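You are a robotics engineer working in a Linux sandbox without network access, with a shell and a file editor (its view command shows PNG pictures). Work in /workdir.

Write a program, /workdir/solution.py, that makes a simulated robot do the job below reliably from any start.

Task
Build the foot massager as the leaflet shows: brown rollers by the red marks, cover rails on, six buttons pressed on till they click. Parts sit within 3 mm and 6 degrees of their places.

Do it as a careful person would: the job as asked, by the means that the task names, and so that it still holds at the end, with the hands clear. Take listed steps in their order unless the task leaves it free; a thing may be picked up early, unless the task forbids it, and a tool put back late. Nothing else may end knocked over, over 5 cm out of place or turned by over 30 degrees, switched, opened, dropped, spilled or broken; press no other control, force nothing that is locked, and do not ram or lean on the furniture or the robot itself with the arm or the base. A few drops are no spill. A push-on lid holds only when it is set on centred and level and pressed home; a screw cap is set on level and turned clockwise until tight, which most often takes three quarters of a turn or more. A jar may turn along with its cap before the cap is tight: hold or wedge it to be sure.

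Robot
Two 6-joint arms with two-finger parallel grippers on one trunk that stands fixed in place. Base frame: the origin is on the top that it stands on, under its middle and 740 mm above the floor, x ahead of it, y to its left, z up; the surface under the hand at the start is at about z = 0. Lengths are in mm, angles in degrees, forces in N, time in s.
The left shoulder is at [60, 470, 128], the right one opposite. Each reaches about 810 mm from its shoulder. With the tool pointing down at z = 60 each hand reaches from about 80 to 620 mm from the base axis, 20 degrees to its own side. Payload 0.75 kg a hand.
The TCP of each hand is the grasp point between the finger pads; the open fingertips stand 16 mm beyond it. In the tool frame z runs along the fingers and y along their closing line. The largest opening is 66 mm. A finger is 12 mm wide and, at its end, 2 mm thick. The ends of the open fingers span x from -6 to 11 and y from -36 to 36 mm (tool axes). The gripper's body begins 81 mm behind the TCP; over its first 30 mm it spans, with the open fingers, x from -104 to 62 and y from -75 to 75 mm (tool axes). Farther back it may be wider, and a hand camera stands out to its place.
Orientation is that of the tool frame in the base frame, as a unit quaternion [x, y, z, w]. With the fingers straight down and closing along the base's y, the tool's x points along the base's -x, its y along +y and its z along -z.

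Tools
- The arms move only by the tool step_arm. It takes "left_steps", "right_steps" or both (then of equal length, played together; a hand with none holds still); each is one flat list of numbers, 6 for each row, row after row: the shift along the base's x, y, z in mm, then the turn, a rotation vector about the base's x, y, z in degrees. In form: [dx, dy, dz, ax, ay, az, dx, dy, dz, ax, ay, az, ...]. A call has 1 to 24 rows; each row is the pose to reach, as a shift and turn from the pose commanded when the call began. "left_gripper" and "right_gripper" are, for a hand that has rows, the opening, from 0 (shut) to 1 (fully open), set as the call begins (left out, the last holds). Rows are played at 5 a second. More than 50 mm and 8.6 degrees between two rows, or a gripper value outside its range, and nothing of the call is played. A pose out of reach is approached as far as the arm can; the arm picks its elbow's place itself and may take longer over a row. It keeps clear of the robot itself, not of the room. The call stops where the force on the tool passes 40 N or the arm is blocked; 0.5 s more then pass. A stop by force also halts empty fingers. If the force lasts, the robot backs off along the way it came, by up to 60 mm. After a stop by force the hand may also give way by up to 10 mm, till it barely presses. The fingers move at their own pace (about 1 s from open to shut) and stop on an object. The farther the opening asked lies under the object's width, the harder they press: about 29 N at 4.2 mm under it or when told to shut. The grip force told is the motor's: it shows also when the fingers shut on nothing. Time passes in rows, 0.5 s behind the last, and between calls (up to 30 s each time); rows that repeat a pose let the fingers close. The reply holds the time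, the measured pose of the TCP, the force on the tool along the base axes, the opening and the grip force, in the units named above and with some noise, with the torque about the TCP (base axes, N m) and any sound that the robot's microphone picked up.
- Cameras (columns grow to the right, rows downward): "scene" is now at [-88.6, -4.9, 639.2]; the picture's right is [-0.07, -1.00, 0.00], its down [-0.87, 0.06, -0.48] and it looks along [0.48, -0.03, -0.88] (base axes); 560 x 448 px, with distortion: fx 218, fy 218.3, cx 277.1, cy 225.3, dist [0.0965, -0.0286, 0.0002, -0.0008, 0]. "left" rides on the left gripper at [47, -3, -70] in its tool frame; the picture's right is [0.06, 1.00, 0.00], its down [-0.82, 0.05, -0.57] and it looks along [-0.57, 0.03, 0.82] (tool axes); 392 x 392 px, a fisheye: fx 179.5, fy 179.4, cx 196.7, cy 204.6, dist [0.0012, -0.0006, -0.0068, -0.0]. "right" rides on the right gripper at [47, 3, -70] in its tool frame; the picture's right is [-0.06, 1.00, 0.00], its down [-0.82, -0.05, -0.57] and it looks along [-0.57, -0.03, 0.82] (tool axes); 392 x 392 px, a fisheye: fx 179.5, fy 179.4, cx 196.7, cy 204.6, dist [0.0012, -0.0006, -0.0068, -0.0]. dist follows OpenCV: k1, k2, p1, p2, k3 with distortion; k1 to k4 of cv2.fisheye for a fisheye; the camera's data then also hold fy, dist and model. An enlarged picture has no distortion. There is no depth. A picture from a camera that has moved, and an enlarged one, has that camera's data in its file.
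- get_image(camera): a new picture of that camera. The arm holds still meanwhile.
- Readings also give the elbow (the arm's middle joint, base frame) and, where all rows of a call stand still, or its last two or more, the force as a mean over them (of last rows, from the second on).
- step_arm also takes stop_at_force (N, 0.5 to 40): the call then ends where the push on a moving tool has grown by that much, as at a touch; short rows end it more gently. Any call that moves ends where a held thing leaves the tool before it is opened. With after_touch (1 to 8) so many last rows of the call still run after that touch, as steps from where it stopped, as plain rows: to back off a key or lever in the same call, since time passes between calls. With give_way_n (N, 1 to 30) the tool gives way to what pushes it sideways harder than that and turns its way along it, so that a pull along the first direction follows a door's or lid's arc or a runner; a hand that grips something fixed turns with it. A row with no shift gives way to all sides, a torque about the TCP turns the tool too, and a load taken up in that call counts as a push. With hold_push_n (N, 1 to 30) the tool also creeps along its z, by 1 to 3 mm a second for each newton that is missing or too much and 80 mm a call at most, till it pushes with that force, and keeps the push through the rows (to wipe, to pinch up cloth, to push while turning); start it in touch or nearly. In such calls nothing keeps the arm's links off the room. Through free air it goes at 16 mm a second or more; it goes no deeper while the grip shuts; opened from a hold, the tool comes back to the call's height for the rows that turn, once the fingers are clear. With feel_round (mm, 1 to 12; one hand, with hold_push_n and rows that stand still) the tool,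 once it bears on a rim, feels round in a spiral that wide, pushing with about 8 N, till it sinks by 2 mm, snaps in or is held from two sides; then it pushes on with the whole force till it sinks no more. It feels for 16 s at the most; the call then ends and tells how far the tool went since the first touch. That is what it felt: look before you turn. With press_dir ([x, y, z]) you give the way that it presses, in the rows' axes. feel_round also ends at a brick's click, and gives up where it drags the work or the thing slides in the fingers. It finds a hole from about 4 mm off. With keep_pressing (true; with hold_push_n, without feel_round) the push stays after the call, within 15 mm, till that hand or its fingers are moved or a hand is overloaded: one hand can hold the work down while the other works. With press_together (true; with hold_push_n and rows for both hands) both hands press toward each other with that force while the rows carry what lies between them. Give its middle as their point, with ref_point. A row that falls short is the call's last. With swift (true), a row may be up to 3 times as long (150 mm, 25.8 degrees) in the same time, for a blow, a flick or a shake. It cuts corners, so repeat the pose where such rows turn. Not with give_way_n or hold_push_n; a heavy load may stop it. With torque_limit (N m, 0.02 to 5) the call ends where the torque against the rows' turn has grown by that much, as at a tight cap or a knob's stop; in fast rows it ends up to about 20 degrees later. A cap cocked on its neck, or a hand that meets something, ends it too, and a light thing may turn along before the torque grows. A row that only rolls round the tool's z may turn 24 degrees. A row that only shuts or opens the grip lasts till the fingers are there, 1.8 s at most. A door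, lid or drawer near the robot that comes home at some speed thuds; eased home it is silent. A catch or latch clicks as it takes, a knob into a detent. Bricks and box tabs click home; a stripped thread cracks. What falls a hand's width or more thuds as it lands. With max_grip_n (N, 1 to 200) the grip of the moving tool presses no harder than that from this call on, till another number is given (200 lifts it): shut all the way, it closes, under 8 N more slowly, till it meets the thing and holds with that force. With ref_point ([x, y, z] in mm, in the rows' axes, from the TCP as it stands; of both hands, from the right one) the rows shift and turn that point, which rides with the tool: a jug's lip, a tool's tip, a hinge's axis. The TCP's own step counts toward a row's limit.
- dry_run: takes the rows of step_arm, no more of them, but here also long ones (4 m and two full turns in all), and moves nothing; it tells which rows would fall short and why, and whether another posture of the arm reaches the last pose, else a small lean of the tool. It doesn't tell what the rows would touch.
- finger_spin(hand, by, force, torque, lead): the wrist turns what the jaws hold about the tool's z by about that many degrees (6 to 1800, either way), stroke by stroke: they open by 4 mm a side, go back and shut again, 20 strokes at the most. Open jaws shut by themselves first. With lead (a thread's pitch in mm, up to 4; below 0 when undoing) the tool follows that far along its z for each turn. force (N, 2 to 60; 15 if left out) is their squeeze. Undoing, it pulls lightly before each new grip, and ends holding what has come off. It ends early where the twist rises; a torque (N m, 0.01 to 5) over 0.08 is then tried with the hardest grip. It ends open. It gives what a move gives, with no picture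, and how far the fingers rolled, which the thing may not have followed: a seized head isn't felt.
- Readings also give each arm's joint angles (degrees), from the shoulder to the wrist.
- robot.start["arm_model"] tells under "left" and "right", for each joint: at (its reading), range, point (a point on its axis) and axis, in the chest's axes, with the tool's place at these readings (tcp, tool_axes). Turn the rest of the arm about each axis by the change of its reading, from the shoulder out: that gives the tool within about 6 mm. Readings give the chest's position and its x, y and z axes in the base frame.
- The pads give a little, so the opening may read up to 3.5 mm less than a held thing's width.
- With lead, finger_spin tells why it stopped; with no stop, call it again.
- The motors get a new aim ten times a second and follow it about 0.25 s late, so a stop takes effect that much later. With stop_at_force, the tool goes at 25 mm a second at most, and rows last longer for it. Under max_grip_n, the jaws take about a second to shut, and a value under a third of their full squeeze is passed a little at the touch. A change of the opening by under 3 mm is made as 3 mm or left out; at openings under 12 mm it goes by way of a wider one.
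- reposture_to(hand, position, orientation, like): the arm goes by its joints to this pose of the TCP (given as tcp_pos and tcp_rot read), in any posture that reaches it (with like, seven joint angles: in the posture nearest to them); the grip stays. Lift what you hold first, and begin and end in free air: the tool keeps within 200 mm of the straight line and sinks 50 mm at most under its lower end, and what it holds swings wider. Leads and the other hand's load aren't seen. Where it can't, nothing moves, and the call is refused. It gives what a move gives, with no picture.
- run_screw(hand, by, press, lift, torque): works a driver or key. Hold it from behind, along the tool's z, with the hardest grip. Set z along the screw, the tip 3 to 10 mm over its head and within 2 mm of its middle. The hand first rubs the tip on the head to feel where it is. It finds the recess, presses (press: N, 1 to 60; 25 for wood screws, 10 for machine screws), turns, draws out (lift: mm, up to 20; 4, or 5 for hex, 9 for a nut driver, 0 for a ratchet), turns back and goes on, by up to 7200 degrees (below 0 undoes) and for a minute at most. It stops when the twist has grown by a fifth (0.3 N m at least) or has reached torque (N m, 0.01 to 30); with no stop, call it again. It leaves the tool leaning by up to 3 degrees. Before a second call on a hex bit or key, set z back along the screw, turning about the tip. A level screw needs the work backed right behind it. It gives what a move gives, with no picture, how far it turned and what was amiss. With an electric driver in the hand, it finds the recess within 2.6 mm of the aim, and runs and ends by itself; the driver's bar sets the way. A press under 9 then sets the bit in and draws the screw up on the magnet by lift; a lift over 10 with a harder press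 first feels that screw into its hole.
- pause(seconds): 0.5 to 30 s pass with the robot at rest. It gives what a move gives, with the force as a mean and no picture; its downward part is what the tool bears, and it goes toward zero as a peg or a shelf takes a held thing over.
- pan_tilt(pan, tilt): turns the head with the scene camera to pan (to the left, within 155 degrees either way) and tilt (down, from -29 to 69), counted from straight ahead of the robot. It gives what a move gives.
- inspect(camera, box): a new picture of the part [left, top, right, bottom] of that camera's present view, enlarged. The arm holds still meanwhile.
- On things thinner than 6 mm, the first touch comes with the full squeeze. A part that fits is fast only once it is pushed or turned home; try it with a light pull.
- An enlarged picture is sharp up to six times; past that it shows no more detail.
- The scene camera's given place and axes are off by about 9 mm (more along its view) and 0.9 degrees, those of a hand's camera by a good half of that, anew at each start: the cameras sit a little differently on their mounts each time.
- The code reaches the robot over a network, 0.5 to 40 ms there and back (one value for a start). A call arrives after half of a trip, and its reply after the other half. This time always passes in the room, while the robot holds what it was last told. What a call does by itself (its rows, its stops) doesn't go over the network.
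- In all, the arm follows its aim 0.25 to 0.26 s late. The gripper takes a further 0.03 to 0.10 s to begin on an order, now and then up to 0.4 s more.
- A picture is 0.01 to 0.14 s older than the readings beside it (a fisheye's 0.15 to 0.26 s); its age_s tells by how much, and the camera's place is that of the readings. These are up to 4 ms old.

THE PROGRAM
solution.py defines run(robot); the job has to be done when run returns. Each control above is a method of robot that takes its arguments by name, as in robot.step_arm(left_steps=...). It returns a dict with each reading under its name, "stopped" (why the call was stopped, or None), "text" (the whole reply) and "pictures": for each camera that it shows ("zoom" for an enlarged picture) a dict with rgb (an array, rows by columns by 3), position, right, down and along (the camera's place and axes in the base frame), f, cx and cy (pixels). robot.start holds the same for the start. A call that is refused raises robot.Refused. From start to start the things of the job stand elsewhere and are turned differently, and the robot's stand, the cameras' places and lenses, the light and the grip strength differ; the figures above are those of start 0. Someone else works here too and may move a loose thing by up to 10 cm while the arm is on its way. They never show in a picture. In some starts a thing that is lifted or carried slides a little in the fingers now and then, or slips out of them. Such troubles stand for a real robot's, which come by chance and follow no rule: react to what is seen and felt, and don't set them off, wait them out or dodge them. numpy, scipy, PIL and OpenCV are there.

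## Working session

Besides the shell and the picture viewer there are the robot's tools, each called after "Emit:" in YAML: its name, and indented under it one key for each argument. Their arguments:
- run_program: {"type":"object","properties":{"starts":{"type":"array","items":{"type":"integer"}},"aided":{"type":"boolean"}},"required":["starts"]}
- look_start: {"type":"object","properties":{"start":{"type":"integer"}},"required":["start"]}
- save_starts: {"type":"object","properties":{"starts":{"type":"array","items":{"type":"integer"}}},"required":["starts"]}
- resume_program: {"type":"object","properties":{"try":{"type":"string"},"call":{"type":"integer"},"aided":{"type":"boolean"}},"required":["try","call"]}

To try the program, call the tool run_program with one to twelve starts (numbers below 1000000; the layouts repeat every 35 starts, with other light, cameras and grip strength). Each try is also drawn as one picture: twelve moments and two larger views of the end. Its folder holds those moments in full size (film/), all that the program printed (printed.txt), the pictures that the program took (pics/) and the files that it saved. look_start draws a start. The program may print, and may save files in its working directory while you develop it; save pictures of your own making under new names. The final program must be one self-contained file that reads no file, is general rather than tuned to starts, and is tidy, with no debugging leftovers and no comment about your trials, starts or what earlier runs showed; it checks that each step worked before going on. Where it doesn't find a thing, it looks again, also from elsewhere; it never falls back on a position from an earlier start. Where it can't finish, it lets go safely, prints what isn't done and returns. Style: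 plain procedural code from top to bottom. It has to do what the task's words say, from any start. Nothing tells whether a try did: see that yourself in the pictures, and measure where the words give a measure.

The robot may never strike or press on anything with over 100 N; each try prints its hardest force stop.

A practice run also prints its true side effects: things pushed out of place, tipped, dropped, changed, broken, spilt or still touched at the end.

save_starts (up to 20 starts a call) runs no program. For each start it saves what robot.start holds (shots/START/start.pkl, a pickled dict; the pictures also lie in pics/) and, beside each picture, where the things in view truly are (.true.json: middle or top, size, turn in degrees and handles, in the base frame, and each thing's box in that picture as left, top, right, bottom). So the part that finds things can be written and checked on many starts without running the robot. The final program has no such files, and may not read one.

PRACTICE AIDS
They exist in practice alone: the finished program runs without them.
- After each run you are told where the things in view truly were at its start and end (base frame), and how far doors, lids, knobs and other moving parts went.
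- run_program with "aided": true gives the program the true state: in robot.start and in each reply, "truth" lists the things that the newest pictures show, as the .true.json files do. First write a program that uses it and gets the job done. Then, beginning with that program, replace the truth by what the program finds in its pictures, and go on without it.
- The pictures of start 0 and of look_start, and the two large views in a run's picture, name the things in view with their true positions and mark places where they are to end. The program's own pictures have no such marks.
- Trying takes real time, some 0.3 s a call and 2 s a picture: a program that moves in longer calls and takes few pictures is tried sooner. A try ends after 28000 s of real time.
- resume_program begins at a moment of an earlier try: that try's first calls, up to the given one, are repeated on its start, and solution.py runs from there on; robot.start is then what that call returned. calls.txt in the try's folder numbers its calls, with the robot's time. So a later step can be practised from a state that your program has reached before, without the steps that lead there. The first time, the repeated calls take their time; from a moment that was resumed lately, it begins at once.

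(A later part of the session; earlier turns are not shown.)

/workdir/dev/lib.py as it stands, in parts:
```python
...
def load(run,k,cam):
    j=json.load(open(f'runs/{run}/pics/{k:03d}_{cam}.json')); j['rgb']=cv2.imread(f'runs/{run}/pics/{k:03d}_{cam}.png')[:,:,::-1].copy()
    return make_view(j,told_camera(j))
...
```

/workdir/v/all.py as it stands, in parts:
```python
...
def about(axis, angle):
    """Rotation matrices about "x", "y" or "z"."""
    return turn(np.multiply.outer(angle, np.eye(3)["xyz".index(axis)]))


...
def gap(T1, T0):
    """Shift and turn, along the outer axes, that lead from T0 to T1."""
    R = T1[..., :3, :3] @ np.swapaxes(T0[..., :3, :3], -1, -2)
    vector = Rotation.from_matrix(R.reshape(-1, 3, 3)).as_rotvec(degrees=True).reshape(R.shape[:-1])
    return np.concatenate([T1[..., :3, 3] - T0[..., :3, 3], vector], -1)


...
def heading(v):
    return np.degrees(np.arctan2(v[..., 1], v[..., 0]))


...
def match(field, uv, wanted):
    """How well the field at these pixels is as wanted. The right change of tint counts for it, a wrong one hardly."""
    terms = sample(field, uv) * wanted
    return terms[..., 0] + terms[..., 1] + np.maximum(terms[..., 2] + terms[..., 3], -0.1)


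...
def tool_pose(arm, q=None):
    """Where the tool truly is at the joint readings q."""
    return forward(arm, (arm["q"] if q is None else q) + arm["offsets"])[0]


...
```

```bash
cd /workdir; cat dev/m.py; awk -F'[[ ]' '($2>=811 && $2<=829)||($2>=945 && $2<=960)||($2>=1102 && $2<=1117)' runs/026_start101/printed.txt | sed 's/  */ /g; s/\[ /[/g' | cut -c1-150
```

```text
import sys,cv2,glob,numpy as np
sys.path.insert(0,'/workdir')
run=sys.argv[1]; out=[]
H=int(sys.argv[2])
for a in sys.argv[3:]:
    rng=range(int(a.split('-')[0]),int(a.split('-')[-1])+1)
    for n in rng:
        f=glob.glob('/workdir/runs/%s/f%03d_*.jpg'%(run,n))
        if not f: continue
        im=cv2.imread(f[0]); im=cv2.resize(im,None,fx=H/len(im),fy=H/len(im),interpolation=cv2.INTER_AREA)
        cv2.putText(im,str(n),(4,16),0,.55,(0,255,255),2); out.append(im)
rows=[[]]
for im in out:
    if sum(i.shape[1] for i in rows[-1])+im.shape[1]>1600 and rows[-1]: rows.append([])
    rows[-1].append(im)
rows=[np.concatenate(r,1) for r in rows]; W=max(r.shape[1] for r in rows)
cv2.imwrite('/workdir/v/a.png',np.concatenate([np.pad(r,((0,0),(0,W-r.shape[1]),(0,0))) for r in rows]))
[813 1255s] f225_button (2.0 0.3 9.7|-0 165) moved [-1.51 0.34 -0.65 -0. 0. 0. ] agr 1.15
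[813 1255s] held True (2.0 0.3 9.7|-0 165) open 19.9
[813 1255s] take -> ('left', 'direct', 'cost 1.5', 'tilt 14', 'open', 19.9)
[816 1261s] f226_button (2.8 0.5 8.5|-0 165) moved [0.86 0.13 -1.21 -0. -0. 0. ] agr 0.89
[816 1261s] held True (2.0 0.3 9.7|-0 165) open 19.9
[818 1261s] f227_frame (294.5 21.3 0.1|-89 90) moved [-0.43 0.58 0.11 -0. 0.07 0.03] agr 0.83 sh 0.86
[820 1264s] f228_button (2.9 0.5 8.3|-0 165) moved [0.93 0.15 -1.4 0. 0. -0. ] agr 0.85
[820 1264s] held True (2.0 0.3 9.7|-0 165) open 19.9
[822 1264s] f229_frame (294.9 21.3 0.4|-89 90) moved [0.47 0.01 0.38 -0.07 -0.1 0.01] agr 0.81 sh 0.87
[825 1268s] settle True [-0.09 0.06 -1.76 -0.09 0.28 0.18]
[827 1278s] press False [4.78 -0.21 -2.83] [1.01 -0.82 -0.07]
[828 1278s] f230_button (5.0 0.5 2.4|-0 165) moved [3.06 0.13 -7.22 -0. -0. 0. ] agr 0.88
[828 1278s] held True (5.0 0.5 2.4|-0 165) open 19.9
[828 1278s] entered False [7.67 0.24 5.69 -1.14 -1.2 -0.87]
[829 1281s] fit_on -> False
[945 1504s] f254_button (3.9 0.5 8.6|-0 165) moved [-0.05 0.52 -1.98 -0. 0. -0. ] agr 1.20
[945 1504s] held True (3.9 0.5 8.6|-0 165) open 19.9
[945 1504s] take -> ('left', 'direct', 'cost 1.5', 'tilt 14', 'open', 19.9)
[948 1510s] f255_button (3.7 0.4 9.7|-0 165) moved [-0.22 -0.08 1.12 -0. -0. 0. ] agr 0.94
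[948 1510s] held True (3.9 0.5 8.6|-0 165) open 19.6
[950 1510s] f256_frame (294.7 20.9 0.4|-89 90) moved [1.38 -0.36 0.38 -0.13 0.31 -0.03] agr 0.70 sh 0.87
[952 1513s] f257_button (2.7 0.3 11.3|0 165) moved [-1.19 -0.17 2.75 0. -0. -0. ] agr 1.01
[952 1513s] held True (3.9 0.5 8.6|-0 165) open 19.6
[954 1513s] f258_frame (294.7 21.0 0.2|-89 90) moved [-0.05 0.05 0.23 -0.01 0.42 -0.07] agr 0.64 sh 0.86
[956 1517s] settle True [0.12 -0.54 -0.4 -0.63 -0.18 -0.43]
[958 1525s] press False [8.11 1.6 -0.44] [1.07 -1.51 0.56]
[959 1525s] f259_button (6.7 0.6 -0.1|-0 165) moved [2.8 0.05 -8.65 -0. 0. -0. ] agr 0.88
[959 1525s] held True (6.7 0.6 -0.1|-0 165) open 19.6
[959 1525s] entered False [10.22 2.72 9.25 -1.8 -2.08 -0.72]
[960 1528s] fit_on -> False
[1102 1792s] f292_button (2.5 0.4 10.9|0 165) moved [-1.12 0.38 0.1 0. 0. 0. ] agr 1.21
[1102 1792s] held True (2.5 0.4 10.9|0 165) open 19.9
[1102 1792s] take -> ('left', 'direct', 'cost 1.5', 'tilt 15', 'open', 19.9)
[1105 1797s] f293_button (3.1 0.5 9.9|0 165) moved [0.54 0.09 -0.92 0. 0. 0. ] agr 1.02
[1105 1797s] held True (2.5 0.4 10.9|0 165) open 19.9
[1107 1797s] f294_frame (295.1 21.1 0.5|-89 90) moved [2.02 -0.27 0.48 -0.09 0.18 0.05] agr 0.67 sh 0.77
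[1109 1800s] f295_button (3.1 0.5 10.0|-0 165) moved [0.54 0.15 -0.86 -0. -0. -0. ] agr 1.01
[1109 1800s] held True (2.5 0.4 10.9|0 165) open 19.6
[1111 1800s] f296_frame (297.3 20.8 0.1|-89 90) moved [2.18 -0.26 0.15 -0.25 0.21 0.15] agr 0.62 sh 0.70
[1113 1803s] settle True [-0.2 0.3 0.59 0.28 0.14 0.26]
[1115 1814s] press False [2.88 2.34 -2.98] [-0.52 0.77 0.16]
[1116 1814s] f297_button (7.2 0.6 -0.9|0 165) moved [4.7 0.22 -11.77 0. -0. 0. ] agr 0.90
[1116 1814s] held True (7.2 0.6 -0.9|0 165) open 19.6
[1116 1814s] entered False [5.85 4.17 10.39 -0.14 -0.94 0.92]
[1117 1817s] fit_on -> False
```

```bash
cd /workdir; python3 dev/m.py 026_start101 400 228-230 257-259 296-297
```

```text
(no output)
```

View /workdir/v/a.png

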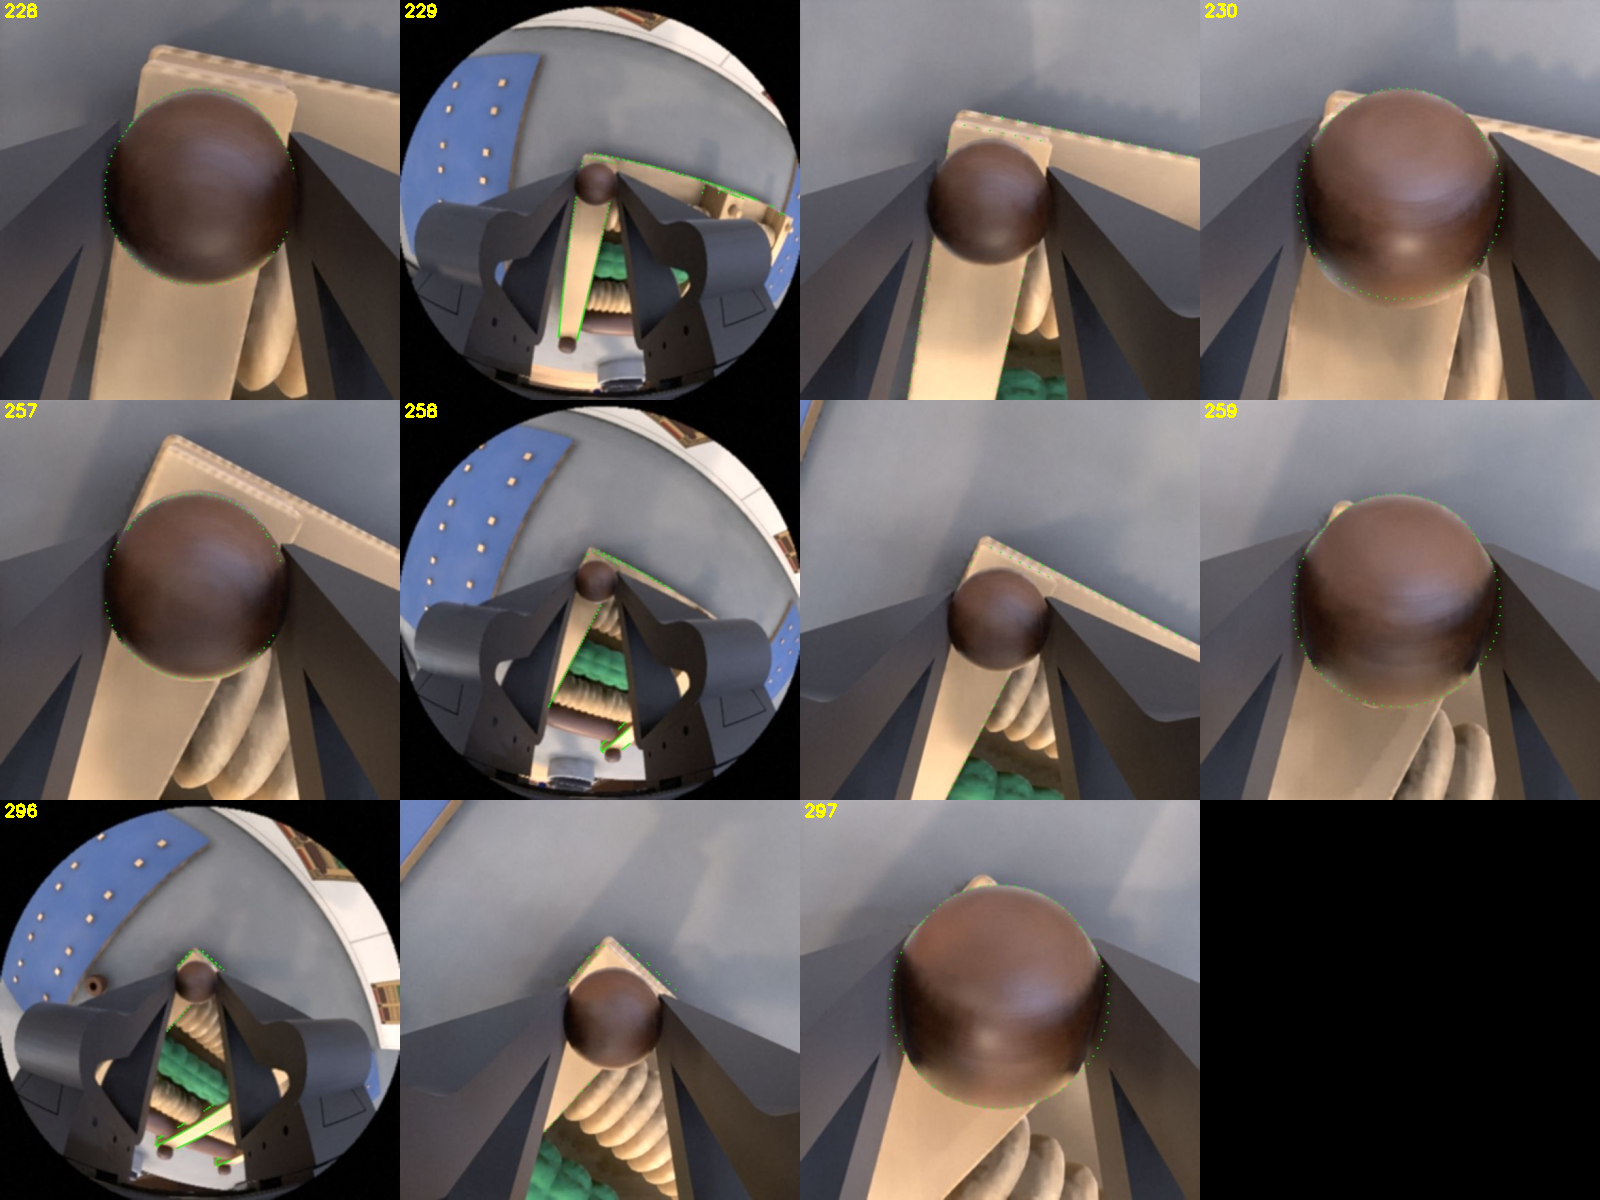

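```bash
cd /workdir; awk -F'[[ ]' '($2>=655 && $2<=671)||($2>=772 && $2<=838)' runs/026_start94/printed.txt | sed 's/  */ /g; s/\[ /[/g' | grep -v "held True" | cut -c1-130
```

```text
[658 951s] f199_button (1.3 0.1 9.7|0 157) moved [0.02 0.04 -0.14 -0. -0. 0. ] agr 1.05
[660 951s] f200_frame (304.5 62.0 1.4|-86 90) moved [-0.03 1.79 1.43 -0.06 0.1 0.06] agr 0.81 sh 0.93
[662 954s] f201_button (1.2 0.0 9.9|-0 157) moved [-0.07 0.02 0.08 -0. -0. -0. ] agr 1.05
[664 954s] f202_frame (304.5 61.9 1.1|-85 90) moved [-0.03 -0.08 1.06 0.02 0.07 0.04] agr 0.83 sh 0.95
[667 959s] settle True [0.57 0.13 -0.64 -0.4 0.13 0.22]
[669 968s] press False [6.99 4.64 -1.53] [0.88 0.94 -0.93]
[670 968s] f203_button (4.9 -0.1 0.4|0 157) moved [3.61 -0.08 -9.43 -0. 0. 0. ] agr 0.81
[670 968s] entered False [7.52 4.24 9.11 2.66 -1.46 0.98]
[671 970s] fit_on -> False
[773 1156s] f226_button (2.3 -0.0 9.3|-0 158) moved [-1.82 -0.08 4.45 -0. 0. 0. ] agr 0.97
[775 1156s] f227_frame (304.9 61.4 1.8|-85 90) moved [0.07 1.11 1.77 0.28 0.14 0.45] agr 0.79 sh 0.90
[777 1159s] f228_button (2.4 0.0 9.3|-0 158) moved [0.07 0.01 -0.08 0. 0. -0. ] agr 0.98
[779 1159s] f229_frame (304.5 61.4 1.5|-85 90) moved [-0.35 0.02 1.48 0.32 0.16 0.06] agr 0.80 sh 0.93
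[786 1169s] settle False [1.96 0.15 2.85 0.7 1.41 0.11]
[788 1187s] press False [6.91 -6.47 6.13] [0.24 -5.17 5.78]
[789 1187s] f230_button (1.6 -0.1 10.8|-0 158) moved [-0.74 -0.13 1.41 -0. 0. -0. ] agr 0.56
[789 1187s] entered False [7.74 -6.26 6.66 -0.37 2.99 0.31]
[792 1192s] attain -> False [-1.37 -1.79 -8.37 -1.12 0.36 0.07] [0.19 2.46 -2.2 ]
[794 1194s] f231_button (2.1 -0.4 7.3|-0 158) moved [-0.18 -0.35 -2.07 0. 0. 0. ] agr 0.64
[796 1194s] f232_frame (304.6 61.5 1.7|-85 90) moved [0.05 0.1 1.71 0.33 0.15 -0.01] agr 0.81 sh 0.93
[800 1200s] settle True [0.27 -0.79 -0.53 -0.36 0.18 0.72]
[802 1217s] press False [-3.65 8.06 6.65] [0.51 -0.58 5.9 ]
[803 1217s] f233_button (2.0 -0.2 8.6|-0 157) moved [-0.33 -0.22 -0.7 -0. -0. -0. ] agr 0.48
[803 1217s] held False (2.3 -0.0 9.3|-0 158) open 19.8
[803 1217s] entered False [-2.79 8.33 7.08 1.19 -0.65 1.79]
[806 1222s] attain -> False [-2.4 -1.84 -7.41 -0.91 0.32 -0.14] [0.89 4.08 -2.06]
[808 1223s] f234_button (1.7 -0.2 8.3|-0 158) moved [-0.6 -0.15 -1.02 -0. 0. -0. ] agr 0.59
[810 1223s] f235_frame (304.4 61.1 1.5|-85 90) moved [-0.18 -0.36 1.47 0.27 0.19 0.11] agr 0.82 sh 0.93
[813 1228s] settle True [0.34 0.71 0.48 0.21 -0.19 -0.23]
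[815 1248s] press False [-3.49 6.9 7.29] [1.51 -1.85 4.29]
[816 1248s] f236_button (3.1 -0.2 4.7|-0 157) moved [0.82 -0.19 -4.68 0. -0. 0. ] agr 0.69
[816 1248s] entered False [-4. 6.46 12.22 2.43 -0.84 -0.72]
[819 1253s] attain -> False [-1.04 0.3 -6.26 -0.49 0.1 0.41] [1.1 6.77 -1.34]
[821 1254s] f237_button (3.2 -0.2 4.4|-0 157) moved [0.11 0.03 -0.27 -0. 0. -0. ] agr 0.74
[823 1254s] f238_frame (304.2 61.0 1.4|-85 90) moved [-0.18 -0.17 1.36 0.24 0.08 0.18] agr 0.79 sh 0.92
[831 1267s] settle False [2. -0.39 2.05 0.13 1.03 0.56]
[833 1285s] press False [3.04 -5.48 10.97] [2.06 -2.96 6.51]
[834 1285s] f239_button (3.0 -0.2 5.5|-0 157) moved [-0.12 -0.04 0.84 -0. -0. -0. ] agr 0.77
[834 1285s] entered False [3.79 -5.28 11.29 0.48 1.56 -0.36]
[837 1290s] attain -> False [-4.36 -1.1 -7.58 -0.95 0.32 0.24] [1.31 3.23 2.07]
[837 1290s] fit_on -> False
```

```bash
cd /workdir; awk -F'[[ ]' '($2>=500 && $2<=660)' runs/026_start83/printed.txt | sed 's/  */ /g; s/\[ /[/g' | grep -v "held True" | cut -c1-130 | tail -n 62
```

```text
[500 753s] f140_rail (-42.8 -0.2 10.3|-180 90) moved [-0.1 -0.21 0.36 0.43 0.18 0.22] agr 1.16
[500 753s] take -> ('left', 'direct', 'cost 0.2', 'tilt 0', 'open', 21.1)
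[505 759s] f141_rail (-42.8 -0.1 10.2|-180 90) moved [-0.05 0.06 -0.11 0.17 0.07 -0.05] agr 0.97
[508 759s] f142_frame (297.2 -6.0 0.4|179 90) moved [0.44 0.73 0.4 0.2 -0.12 0.12] agr 0.75 sh 0.78
[512 763s] f143_rail (-42.8 -0.1 10.2|-180 90) moved [-0.01 0.01 -0.02 0.1 0.03 -0.03] agr 1.06
[515 763s] f144_frame (297.7 -5.8 0.2|179 90) moved [0.46 0.22 0.23 0.24 -0.01 0.07] agr 0.79 sh 0.87
[518 768s] settle True [0.1 -0.29 -0.01 0.3 0.16 -0.1 ]
[520 771s] lower [0.73 -0.54 21.36 -0.1 -0.09 0.09] [2.84 -5.24 8.93]
[523 771s] f145_rail (-42.8 -0.0 10.2|-180 90) moved [0.01 0.07 -0.05 -0.05 -0.09 -0.08] agr 1.05
[523 771s] entered False [0.76 -1.26 21.12 -0.09 -0.04 0.07]
[528 775s] f146_rail (-42.8 -0.0 10.2|-180 90) moved [-0. 0.04 -0.01 -0.33 -0. -0.03] agr 1.03
[531 775s] f147_frame (297.6 -5.9 0.4|179 90) moved [-0.08 -0.15 0.36 0.17 -0.06 -0. ] agr 0.78 sh 0.87
[537 784s] settle True [-0.06 -0.17 0.52 -0.13 0.11 0.02]
[540 789s] lower [0.27 0.37 19.71 0.3 -0.46 0.05] [-0.22 0.75 12.23]
[543 789s] f148_rail (-42.8 -0.0 9.8|-180 90) moved [-0. -0. -0.32 -0.14 -0.36 -0. ] agr 1.05
[543 789s] entered False [0.31 -0.64 20.13 -0.01 -0.28 0.01]
[548 793s] f149_rail (-42.8 -0.1 9.4|-180 91) moved [0.02 -0.01 -0.41 -0.21 -0.46 0.02] agr 1.05
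[551 793s] f150_frame (297.5 -5.9 0.4|179 90) moved [-0.07 0.02 0.37 0.2 -0.07 -0.02] agr 0.78 sh 0.86
[556 802s] settle True [0.55 0.08 0.29 0.1 -0.1 -0.08]
[566 815s] lower [-0.08 -0.64 0.48 -0.1 -0.55 0.31] [0.61 -0.67 1.95]
[569 815s] f151_rail (-42.3 -0.0 9.5|-180 91) moved [0.55 0.08 0.1 -0.71 -0.15 -0.05] agr 0.84
[569 815s] entered True [0.05 -0.16 0.38 0.02 -0.47 0.22]
[576 822s] f152_rail (297.1 -5.9 41.7|-91 90) moved [-0.44 0.13 -0.14 0.03 -0.09 0.12] agr 0.97
[576 822s] sits True
[576 822s] fit_on -> True
[576 822s] TAKE rail (376.5 406.2 14.0|174 90)
[580 830s] f153_rail (367.8 407.0 16.4|175 90) moved [-8.65 0.71 2.4 0.47 -0.36 1.01] agr 0.96
[583 834s] f154_rail (368.0 407.3 16.9|-5 90) moved [0.18 0.36 0.5 0.05 0.11 0.1 ] agr 1.14
[588 841s] settle False [-1.3 -0.2 -0.53 -0.51 -0.52 -0.24]
[594 846s] f155_rail (-43.4 0.1 16.6|180 82) moved [-0.23 0.08 0.55 1.27 0.51 -0.41] agr 1.09
[594 846s] take -> ('left', 'direct', 'cost 0.7', 'tilt 9', 'open', 21.1)
[599 853s] f156_rail (-43.5 0.0 16.3|180 82) moved [-0.08 -0.06 -0.24 1.07 0.17 -0.16] agr 0.99
[602 853s] f157_frame (297.3 -4.7 0.5|179 90) moved [-0.21 1.23 0.51 -0.05 -0.16 0.11] agr 0.75 sh 0.90
[606 856s] f158_rail (-43.5 -0.0 16.3|180 82) moved [-0.06 -0.13 -0.17 1.48 0.1 -0.22] agr 1.05
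[609 856s] f159_frame (298.1 -4.3 1.4|179 90) moved [0.76 0.35 1.43 0.12 -0.25 -0.04] agr 0.77 sh 0.89
[611 860s] settle True [0.09 0.46 -0.65 -0.2 0.09 -0.03]
[615 865s] lower [0.04 0.02 19.9 0.31 -0.7 0.22] [1.45 -1.63 11.8 ]
[618 865s] f160_rail (-43.7 0.0 15.9|180 82) moved [-0.28 -0.05 -0.52 0.43 -0.51 -0.06] agr 1.08
[618 865s] entered False [0.26 -1.24 20.42 -0.09 -0.61 0.11]
[623 870s] f161_rail (-43.5 0.0 15.7|180 83) moved [0.2 -0.04 -0.28 1.1 -0.25 -0.16] agr 1.06
[626 870s] f162_frame (298.0 -4.3 1.6|179 90) moved [-0.13 0.05 1.6 0.17 -0.17 0.04] agr 0.78 sh 0.86
[629 876s] settle True [-0.5 -0.23 0.52 -0.18 -0.08 0.01]
[632 880s] lower [0.61 -0.54 20.54 -0.09 -0.82 -0.07] [2.11 -2.2 8.95]
[635 880s] f163_rail (-43.7 0.0 15.6|180 83) moved [-0.02 -0.11 -0.12 1.15 0.06 -0.12] agr 1.08
[635 880s] entered False [0.63 -1.5 20.66 0.03 -0.75 -0.15]
[640 884s] f164_rail (-43.5 0.0 15.6|180 83) moved [0.22 -0.05 -0.1 0.91 -0.18 -0.12] agr 1.08
[643 884s] f165_frame (298.1 -4.2 1.5|179 90) moved [0.12 0.06 1.45 0.16 -0.2 -0.04] agr 0.78 sh 0.87
[648 893s] settle True [-0.11 -0.15 0.81 -0.04 -0.17 -0.05]
[652 898s] lower [2.07 -0.06 20.53 0.06 -0.88 0.36] [4.55 -5.22 11.35]
[655 898s] f166_rail (-43.6 0.1 15.5|180 83) moved [-0.02 -0.01 -0.14 0.15 -0.12 -0.02] agr 1.08
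[655 898s] entered False [2.33 0.13 20.86 -0.02 -0.68 0.28]
[660 903s] f167_rail (-43.8 0.1 15.3|180 83) moved [-0.25 -0.02 -0.2 0.73 -0.07 -0.15] agr 1.09
```

```bash
cd /workdir; python3 dev/m.py 026_start94 400 201-203 228-230 233 236; cp v/a.png v/b.png;  python3 dev/m.py 026_start83 400 158-160
```

```text
(no output)
```

View /workdir/v/b.png

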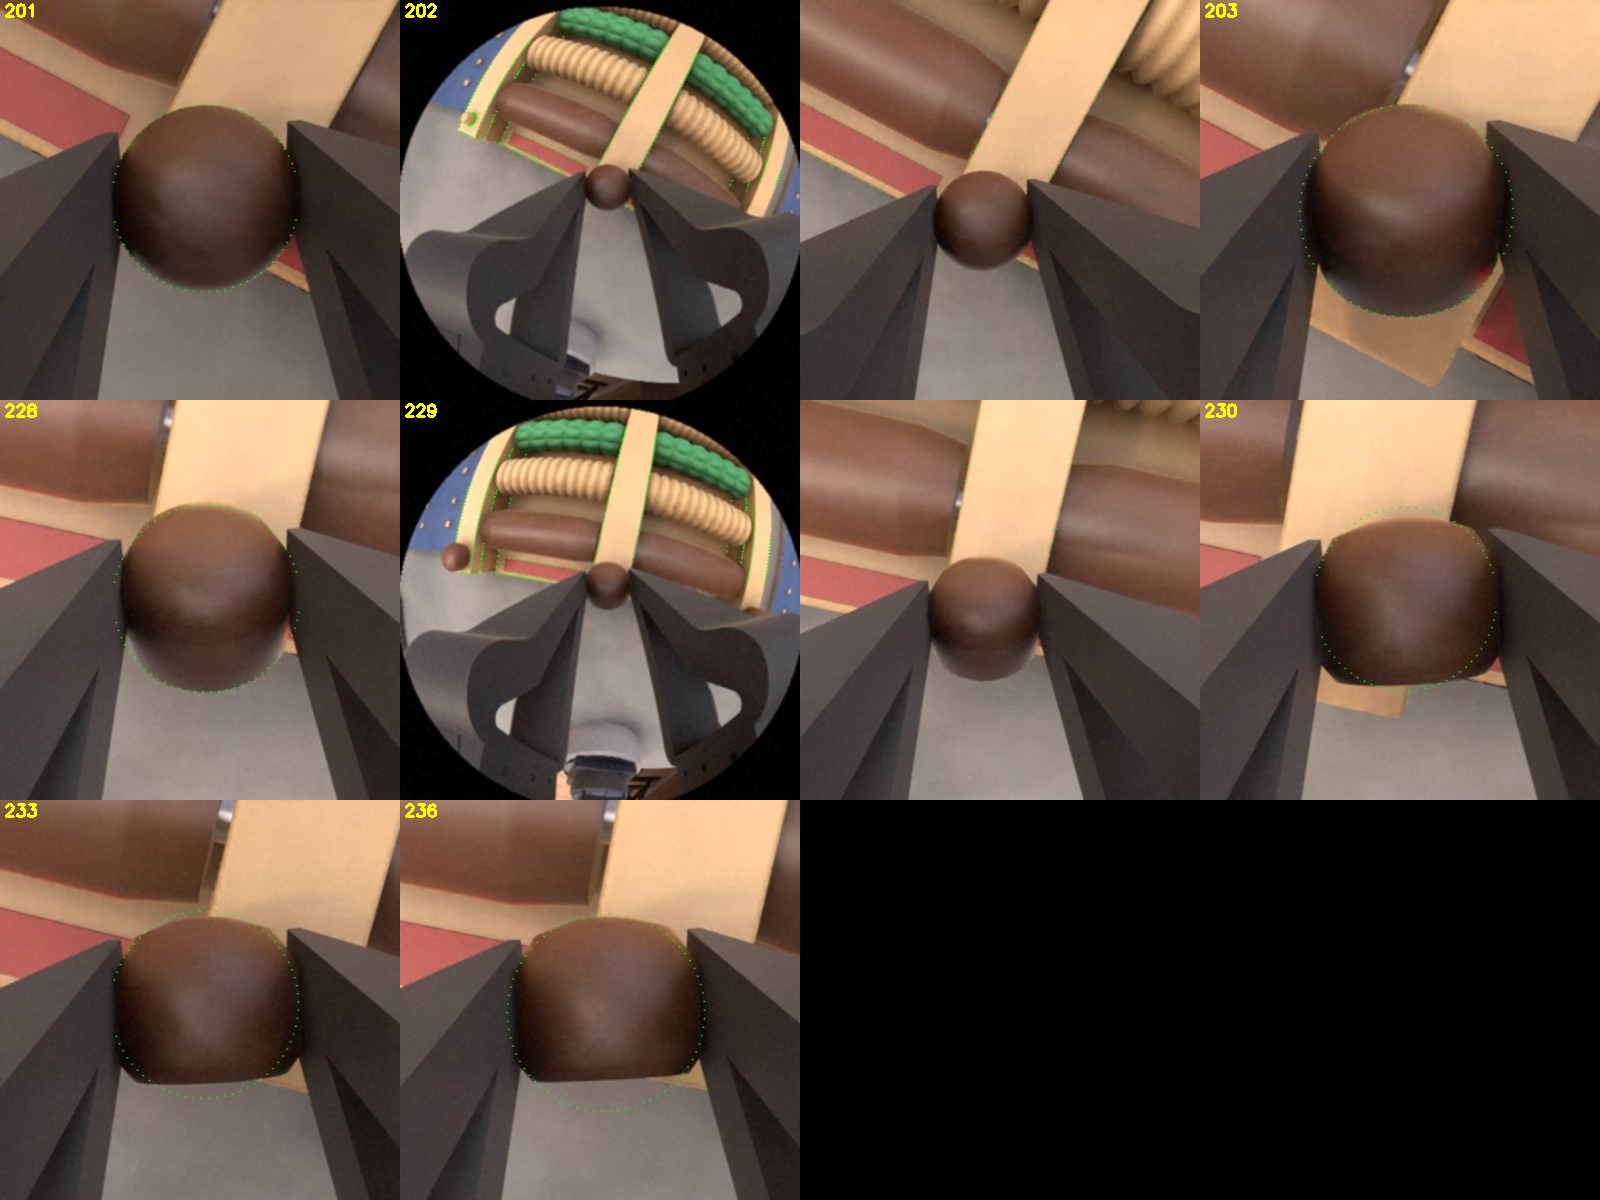

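View /workdir/v/a.png

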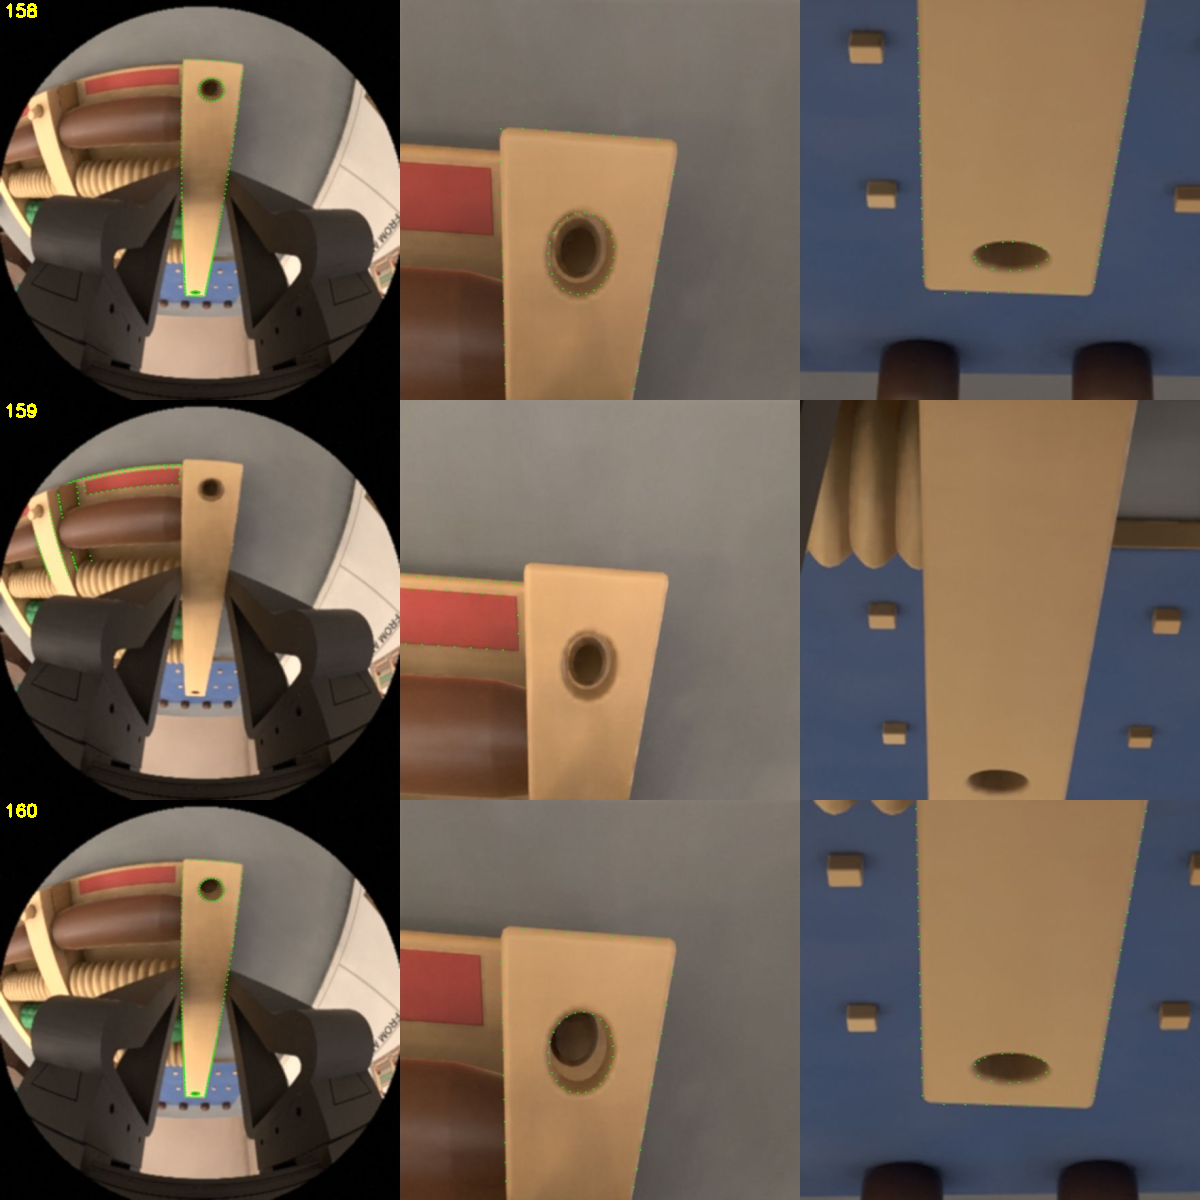

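```bash
cd /workdir; awk -F'[[ ]' '($2>=686 && $2<=773)' runs/026_start94/printed.txt | sed 's/  */ /g; s/\[ /[/g' | grep -v "held True\|_frame" | cut -c1-130 | tail -n 14;  python3 dev/m.py 026_start83 500 152; cp v/a.png v/b.png; python3 dev/m.py 026_start94 300 222-226;  python3 -c "
import cv2,numpy as np
a,b=cv2.imread('/workdir/v/a.png'),cv2.imread('/workdir/v/b.png'); W=max(a.shape[1],b.shape[1])
cv2.imwrite('/workdir/v/a.png',np.concatenate([np.pad(x,((0,0),(0,W-x.shape[1]),(0,0))) for x in (b,a)]))"
```

```text
[740 1104s] f218_button (3.6 1.0 8.8|0 158) moved [0.05 0.01 -0.21 0. -0. -0. ] agr 0.95
[744 1107s] f220_button (3.5 1.0 8.8|0 158) moved [0.05 -0. -0.2 0. -0. -0. ] agr 0.97
[749 1112s] settle True [0.33 0.4 0.56 0.26 -0.42 -0.71]
[750 1115s] SOUND ['heard: snap']
[750 1115s] press True [1.2 -0.7 0.78] [1.31 -1.36 6.34]
[753 1120s] fit_on -> True
[753 1120s] TAKE button (439.1 -332.0 17.0|0 0)
[759 1132s] f222_button (437.3 -328.6 17.7|-56 0) moved [-1.86 3.38 0.67 0. 0. 0. ] agr 1.04
[759 1132s] f223_button (436.8 -329.5 18.6|0 0) moved [-2.37 2.45 1.55 0. 0. 0. ] agr 1.00
[762 1137s] f224_button (436.4 -329.5 19.1|167 0) moved [-0.36 -0.01 0.57 -0. -0. 0. ] agr 1.04
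[766 1144s] settle True [0.05 -0.56 -1.05 0.5 -0.18 -0.21]
[769 1148s] f225_button (4.1 0.1 4.9|-0 157) moved [0.6 0.08 -3.95 -0. -0. -0. ] agr 1.13
[769 1148s] take -> ('right', 'direct', 'cost 1.8', 'tilt 22', 'open', 19.8)
[773 1156s] f226_button (2.3 -0.0 9.3|-0 158) moved [-1.82 -0.08 4.45 -0. 0. 0. ] agr 0.97
```

View /workdir/v/a.png

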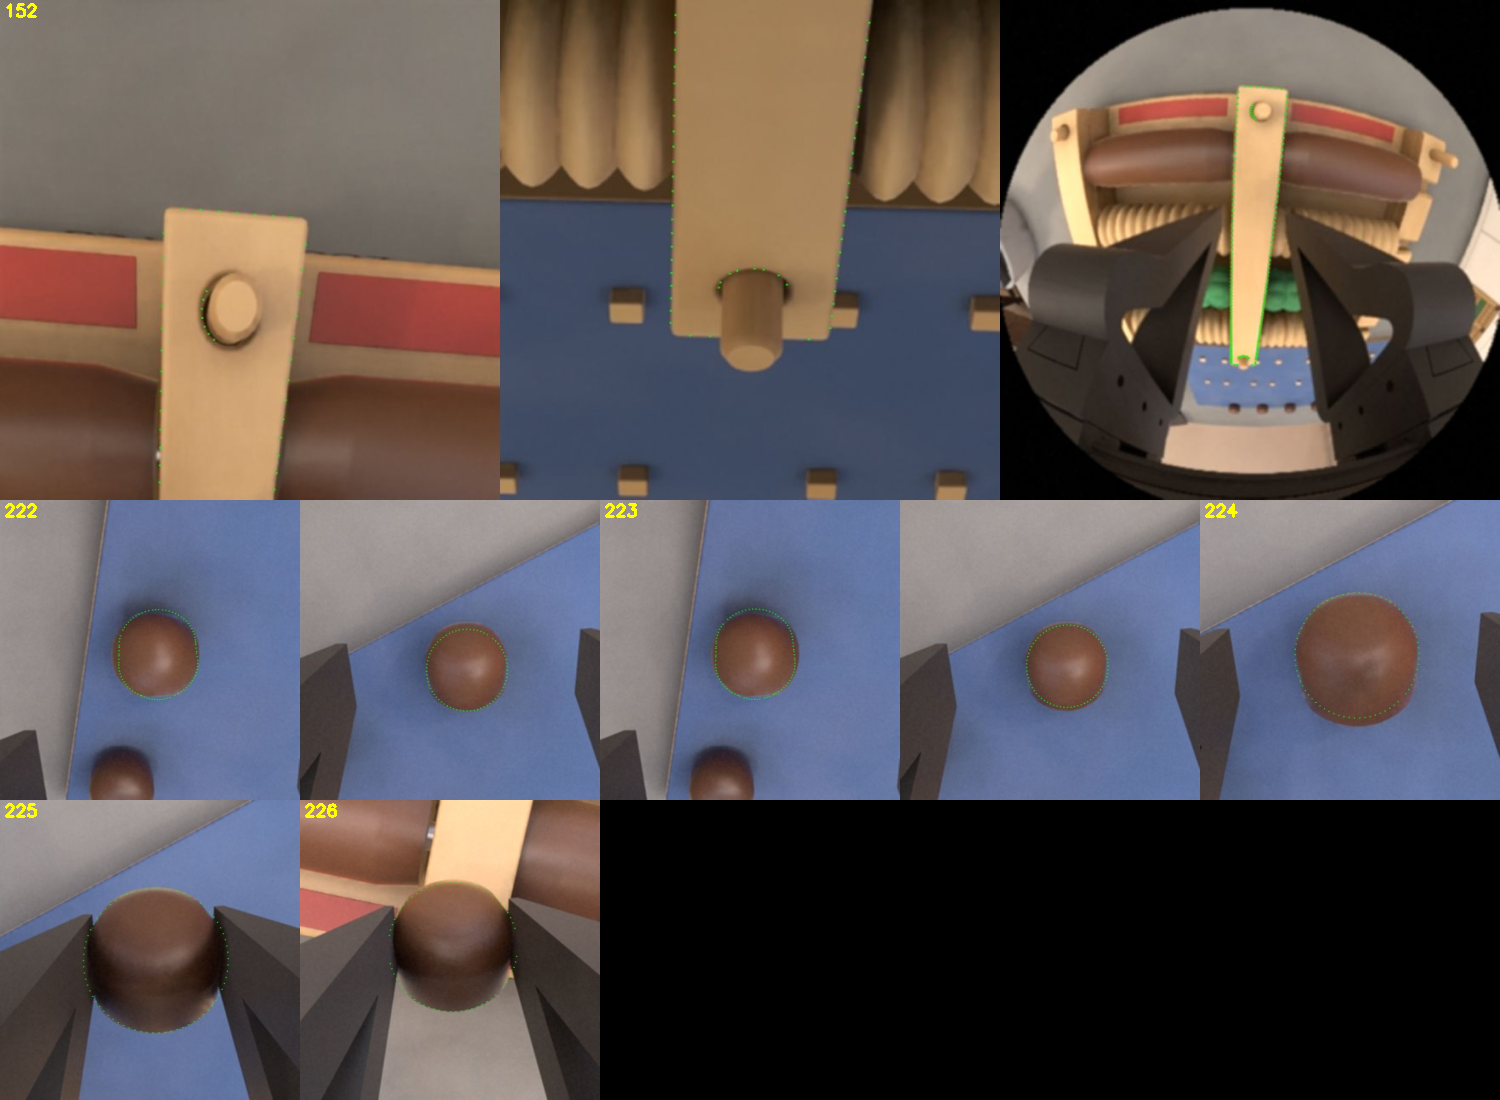

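```bash
cd /workdir; cat > dev/s1.py <<'E'
exec(open('/workdir/dev/lib.py').read())
import re
for run in sys.argv[1:]:
    L=pickle.load(open(f'runs/{run}/lags.pkl','rb')); W=pickle.load(open(f'runs/{run}/log.pkl','rb'))[1]
    arms={a['hand']:a for a in W['arms']}; st=None
    for l in open(f'runs/{run}/printed.txt'):
        m=re.match(r'\[(\d+) \d+s\] +settle (\w+) \[(.*)\]',l)
        if m: st=np.array(m[3].split(),float)
        m=re.match(r'\[(\d+) \d+s\] +press (\w+) \[(.*?)\]',l)
        if m:
            c=int(m[1]); i=max(i for i,x in enumerate(L) if x[0]<=c and 'feel_round' in x[8]); x=L[i]; a=arms[x[1]]
            T=tool_pose(a,x[3]); T0=tool_pose(a,L[i-1][3]); R=about('z',heading(T0[:3,0])); off=np.array(m[3].split(),float)
            rad=about('z',heading(T0[:3,3]-a['shoulder']))
            print(run[4:],c,x[1][0],m[2][0],'tool',R.T@off,'start',(R.T@st[:3]),'radial',(rad.T@off)[:2],'reach %.0f'%norm((T0[:3,3]-a['shoulder'])[:2]),'turn',R.T@gap(T,T0)[3:],'F',x[4].round())
E
python3 dev/s1.py 026_start83 026_start124 026_start94 026_start101 | sed 's/  */ /g; s/\[ /[/g'
```

```text
start83 848 r T tool [-1.63 1.2 -1.92] start [-0.37 -0.29 -1.42] radial [-0.12 -2.02] reach 396 turn [-1.44 0.69 -0.6 ] F [1. 2. 9.]
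start83 876 r T tool [-0.39 -1.01 0.28] start [-0.63 0.28 1.06] radial [0.4 -1. ] reach 500 turn [-0.26 -0.3 -0.41] F [-0. -1. 6.]
start83 907 r T tool [-0.57 -0.76 -0.05] start [-0.47 0.35 0.25] radial [0.9 -0.31] reach 440 turn [-0.43 -0.05 -0.12] F [1. 0. 6.]
start83 935 r T tool [-1.11 -0.08 0.79] start [-0.31 0.3 -1.92] radial [-0.86 -0.7 ] reach 566 turn [0.07 -0.18 0.25] F [0. -2. 7.]
start83 965 r T tool [-0.67 -1.2 0.29] start [-0.48 -0.22 -1.18] radial [0.02 -1.38] reach 599 turn [0.15 -0.48 -0.17] F [1. 1. 6.]
start83 998 r F tool [11.35 -1.16 2.78] start [0.8 -0.17 -0.06] radial [10.86 3.52] reach 650 turn [0.11 -2.17 0.21] F [1. 1. 9.]
start83 1045 l T tool [0.29 0.95 -3.04] start [0.06 0.1 0.95] radial [0.86 0.5 ] reach 513 turn [0.7 -0.63 0.03] F [-1. 1. 11.]
start124 593 r T tool [2.53 1.06 -1.9 ] start [0.27 0.61 1.13] radial [1.14 2.5 ] reach 513 turn [-0.55 -0.79 0.13] F [-3. -2. 8.]
start124 624 r T tool [-0.85 0.24 0.13] start [0.74 0.47 -0.12] radial [0.03 -0.88] reach 432 turn [-0.19 0.02 -0.2 ] F [1. -1. 6.]
start124 653 r T tool [0.72 -0.02 -0.39] start [0.1 -0.35 0.68] radial [0.45 0.57] reach 460 turn [-0.08 -0.44 -0.23] F [0. -1. 6.]
start124 686 r T tool [2.88 0.77 -3.41] start [-0.1 -0.73 -0.65] radial [2.12 2.1 ] reach 609 turn [-0.6 -1.68 0.54] F [1. 2. 7.]
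start124 749 l T tool [-1.44 -0.6 -1.35] start [0.24 0.1 -0.05] radial [-0.06 -1.56] reach 466 turn [-1.14 -1.15 -0.78] F [2. -3. 9.]
start124 783 r T tool [2.27 1.46 -0.98] start [0.49 -0.19 0.28] radial [1.67 2.12] reach 669 turn [-0.45 -3.17 -0.68] F [1. 1. 9.]
start94 604 r T tool [-0.67 0.57 -0.51] start [0.14 -0.79 -0.03] radial [-0. 0.88] reach 439 turn [0.2 -0.2 0.38] F [-0. -1. 6.]
start94 632 r T tool [-0.54 0.61 -0.56] start [-0.17 -0.43 1.99] radial [-0.02 0.81] reach 543 turn [0.18 -0.5 -0.05] F [-1. -0. 6.]
start94 669 r F tool [8.39 -0.18 -1.53] start [0.54 -0.22 -0.64] radial [6.37 -5.46] reach 543 turn [1.44 -3.17 0.77] F [1. 2. 12.]
start94 750 l T tool [-1.36 -0.27 0.78] start [0.02 -0.52 0.56] radial [1.15 0.78] reach 344 turn [0.08 0.43 0.02] F [1. -1. 6.]
start94 788 r F tool [4.4 -8.38 6.13] start [1.9 -0.5 2.85] radial [-4.33 -8.42] reach 542 turn [-0.62 1.45 0.34] F [1. -0. 11.]
start94 802 r F tool [-0.61 8.83 6.65] start [-0.02 -0.83 -0.53] radial [6.77 5.7 ] reach 541 turn [1.05 -1.43 0.94] F [1. 1. 10.]
start94 815 r F tool [-1. 7.67 7.29] start [0.56 0.56 0.48] radial [5.69 5.24] reach 543 turn [1.99 -1.57 -0.58] F [2. 1. 9.]
start94 833 r F tool [0.96 -6.19 10.97] start [1.74 -1.06 2.05] radial [-4.44 -4.42] reach 541 turn [0.05 0.13 -0.18] F [1. 0. 10.]
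start94 879 r T tool [-0.02 -0.04 -0.28] start [0.02 -0.39 2.09] radial [0.01 -0.04] reach 540 turn [-0.25 -0.11 0.6 ] F [0. -1. 5.]
start94 943 r T tool [2.02 0.5 -2.65] start [-0.55 0.05 -1.18] radial [2.05 -0.35] reach 626 turn [0.18 -1.27 0.24] F [-3. -4. 7.]
start94 1005 l T tool [0.57 0.05 0.5 ] start [0.1 0.31 -1.03] radial [-0.1 -0.56] reach 442 turn [0.36 -0.19 -0.23] F [-1. 1. 7.]
start101 597 r T tool [-0.57 1.54 0.4 ] start [0.28 0.08 0.35] radial [1.61 -0.33] reach 406 turn [0.56 0.24 -0.13] F [0. -0. 6.]
start101 653 r T tool [0.99 0.36 -2.14] start [-0.72 0.41 -0.3 ] radial [0.97 -0.42] reach 503 turn [0.48 -0.83 -1.16] F [-1. -2. 8.]
start101 712 l T tool [-1.28 0.51 -0.1 ] start [-0.35 0.58 0.55] radial [0.59 -1.25] reach 371 turn [-0.19 0.51 -0.11] F [-0. -1. 6.]
start101 827 l F tool [4.7 -0.91 -2.83] start [-0.08 0.07 -1.76] radial [3.46 3.31] reach 466 turn [-1.13 -1.52 -1.01] F [2. -1. 10.]
start101 958 l F tool [8.09 -1.69 -0.44] start [-0.1 -0.54 -0.4 ] radial [4.42 6.99] reach 467 turn [-1.66 -1.52 -0.36] F [1. 0. 12.]
start101 1007 l F tool [-8.7 -1.74 1.92] start [0.97 -1.41 6.17] radial [-5.58 -6.9 ] reach 465 turn [0.23 0.62 -0.1 ] F [1. -1. 11.]
start101 1115 l F tool [3.71 0.02 -2.98] start [0.03 0.36 0.59] radial [0.3 3.7] reach 469 turn [-0.96 -0.82 0.61] F [0. 1. 11.]
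start101 1277 l T tool [-0.33 -1.5 -2.77] start [0.51 -0.15 -0.74] radial [-1.37 -0.69] reach 466 turn [1.18 -1.44 -0.6 ] F [2. -2. 9.]
start101 1393 l F tool [8.82 -0.95 -1.86] start [-0.47 -0.27 -0.66] radial [7.38 4.93] reach 549 turn [-2.06 -3.13 -0.27] F [2. -3. 9.]
start101 1508 r T tool [0.21 1.6 -0.88] start [-0.02 -0.52 -0.34] radial [1.34 0.89] reach 499 turn [0.3 -0.6 0.19] F [-2. -1. 6.]
start101 1538 r T tool [3.08 0.76 -3.31] start [0.37 0.01 -1.55] radial [3.01 -1.02] reach 585 turn [0.67 -1.63 -0.16] F [-3. -3. 8.]
```

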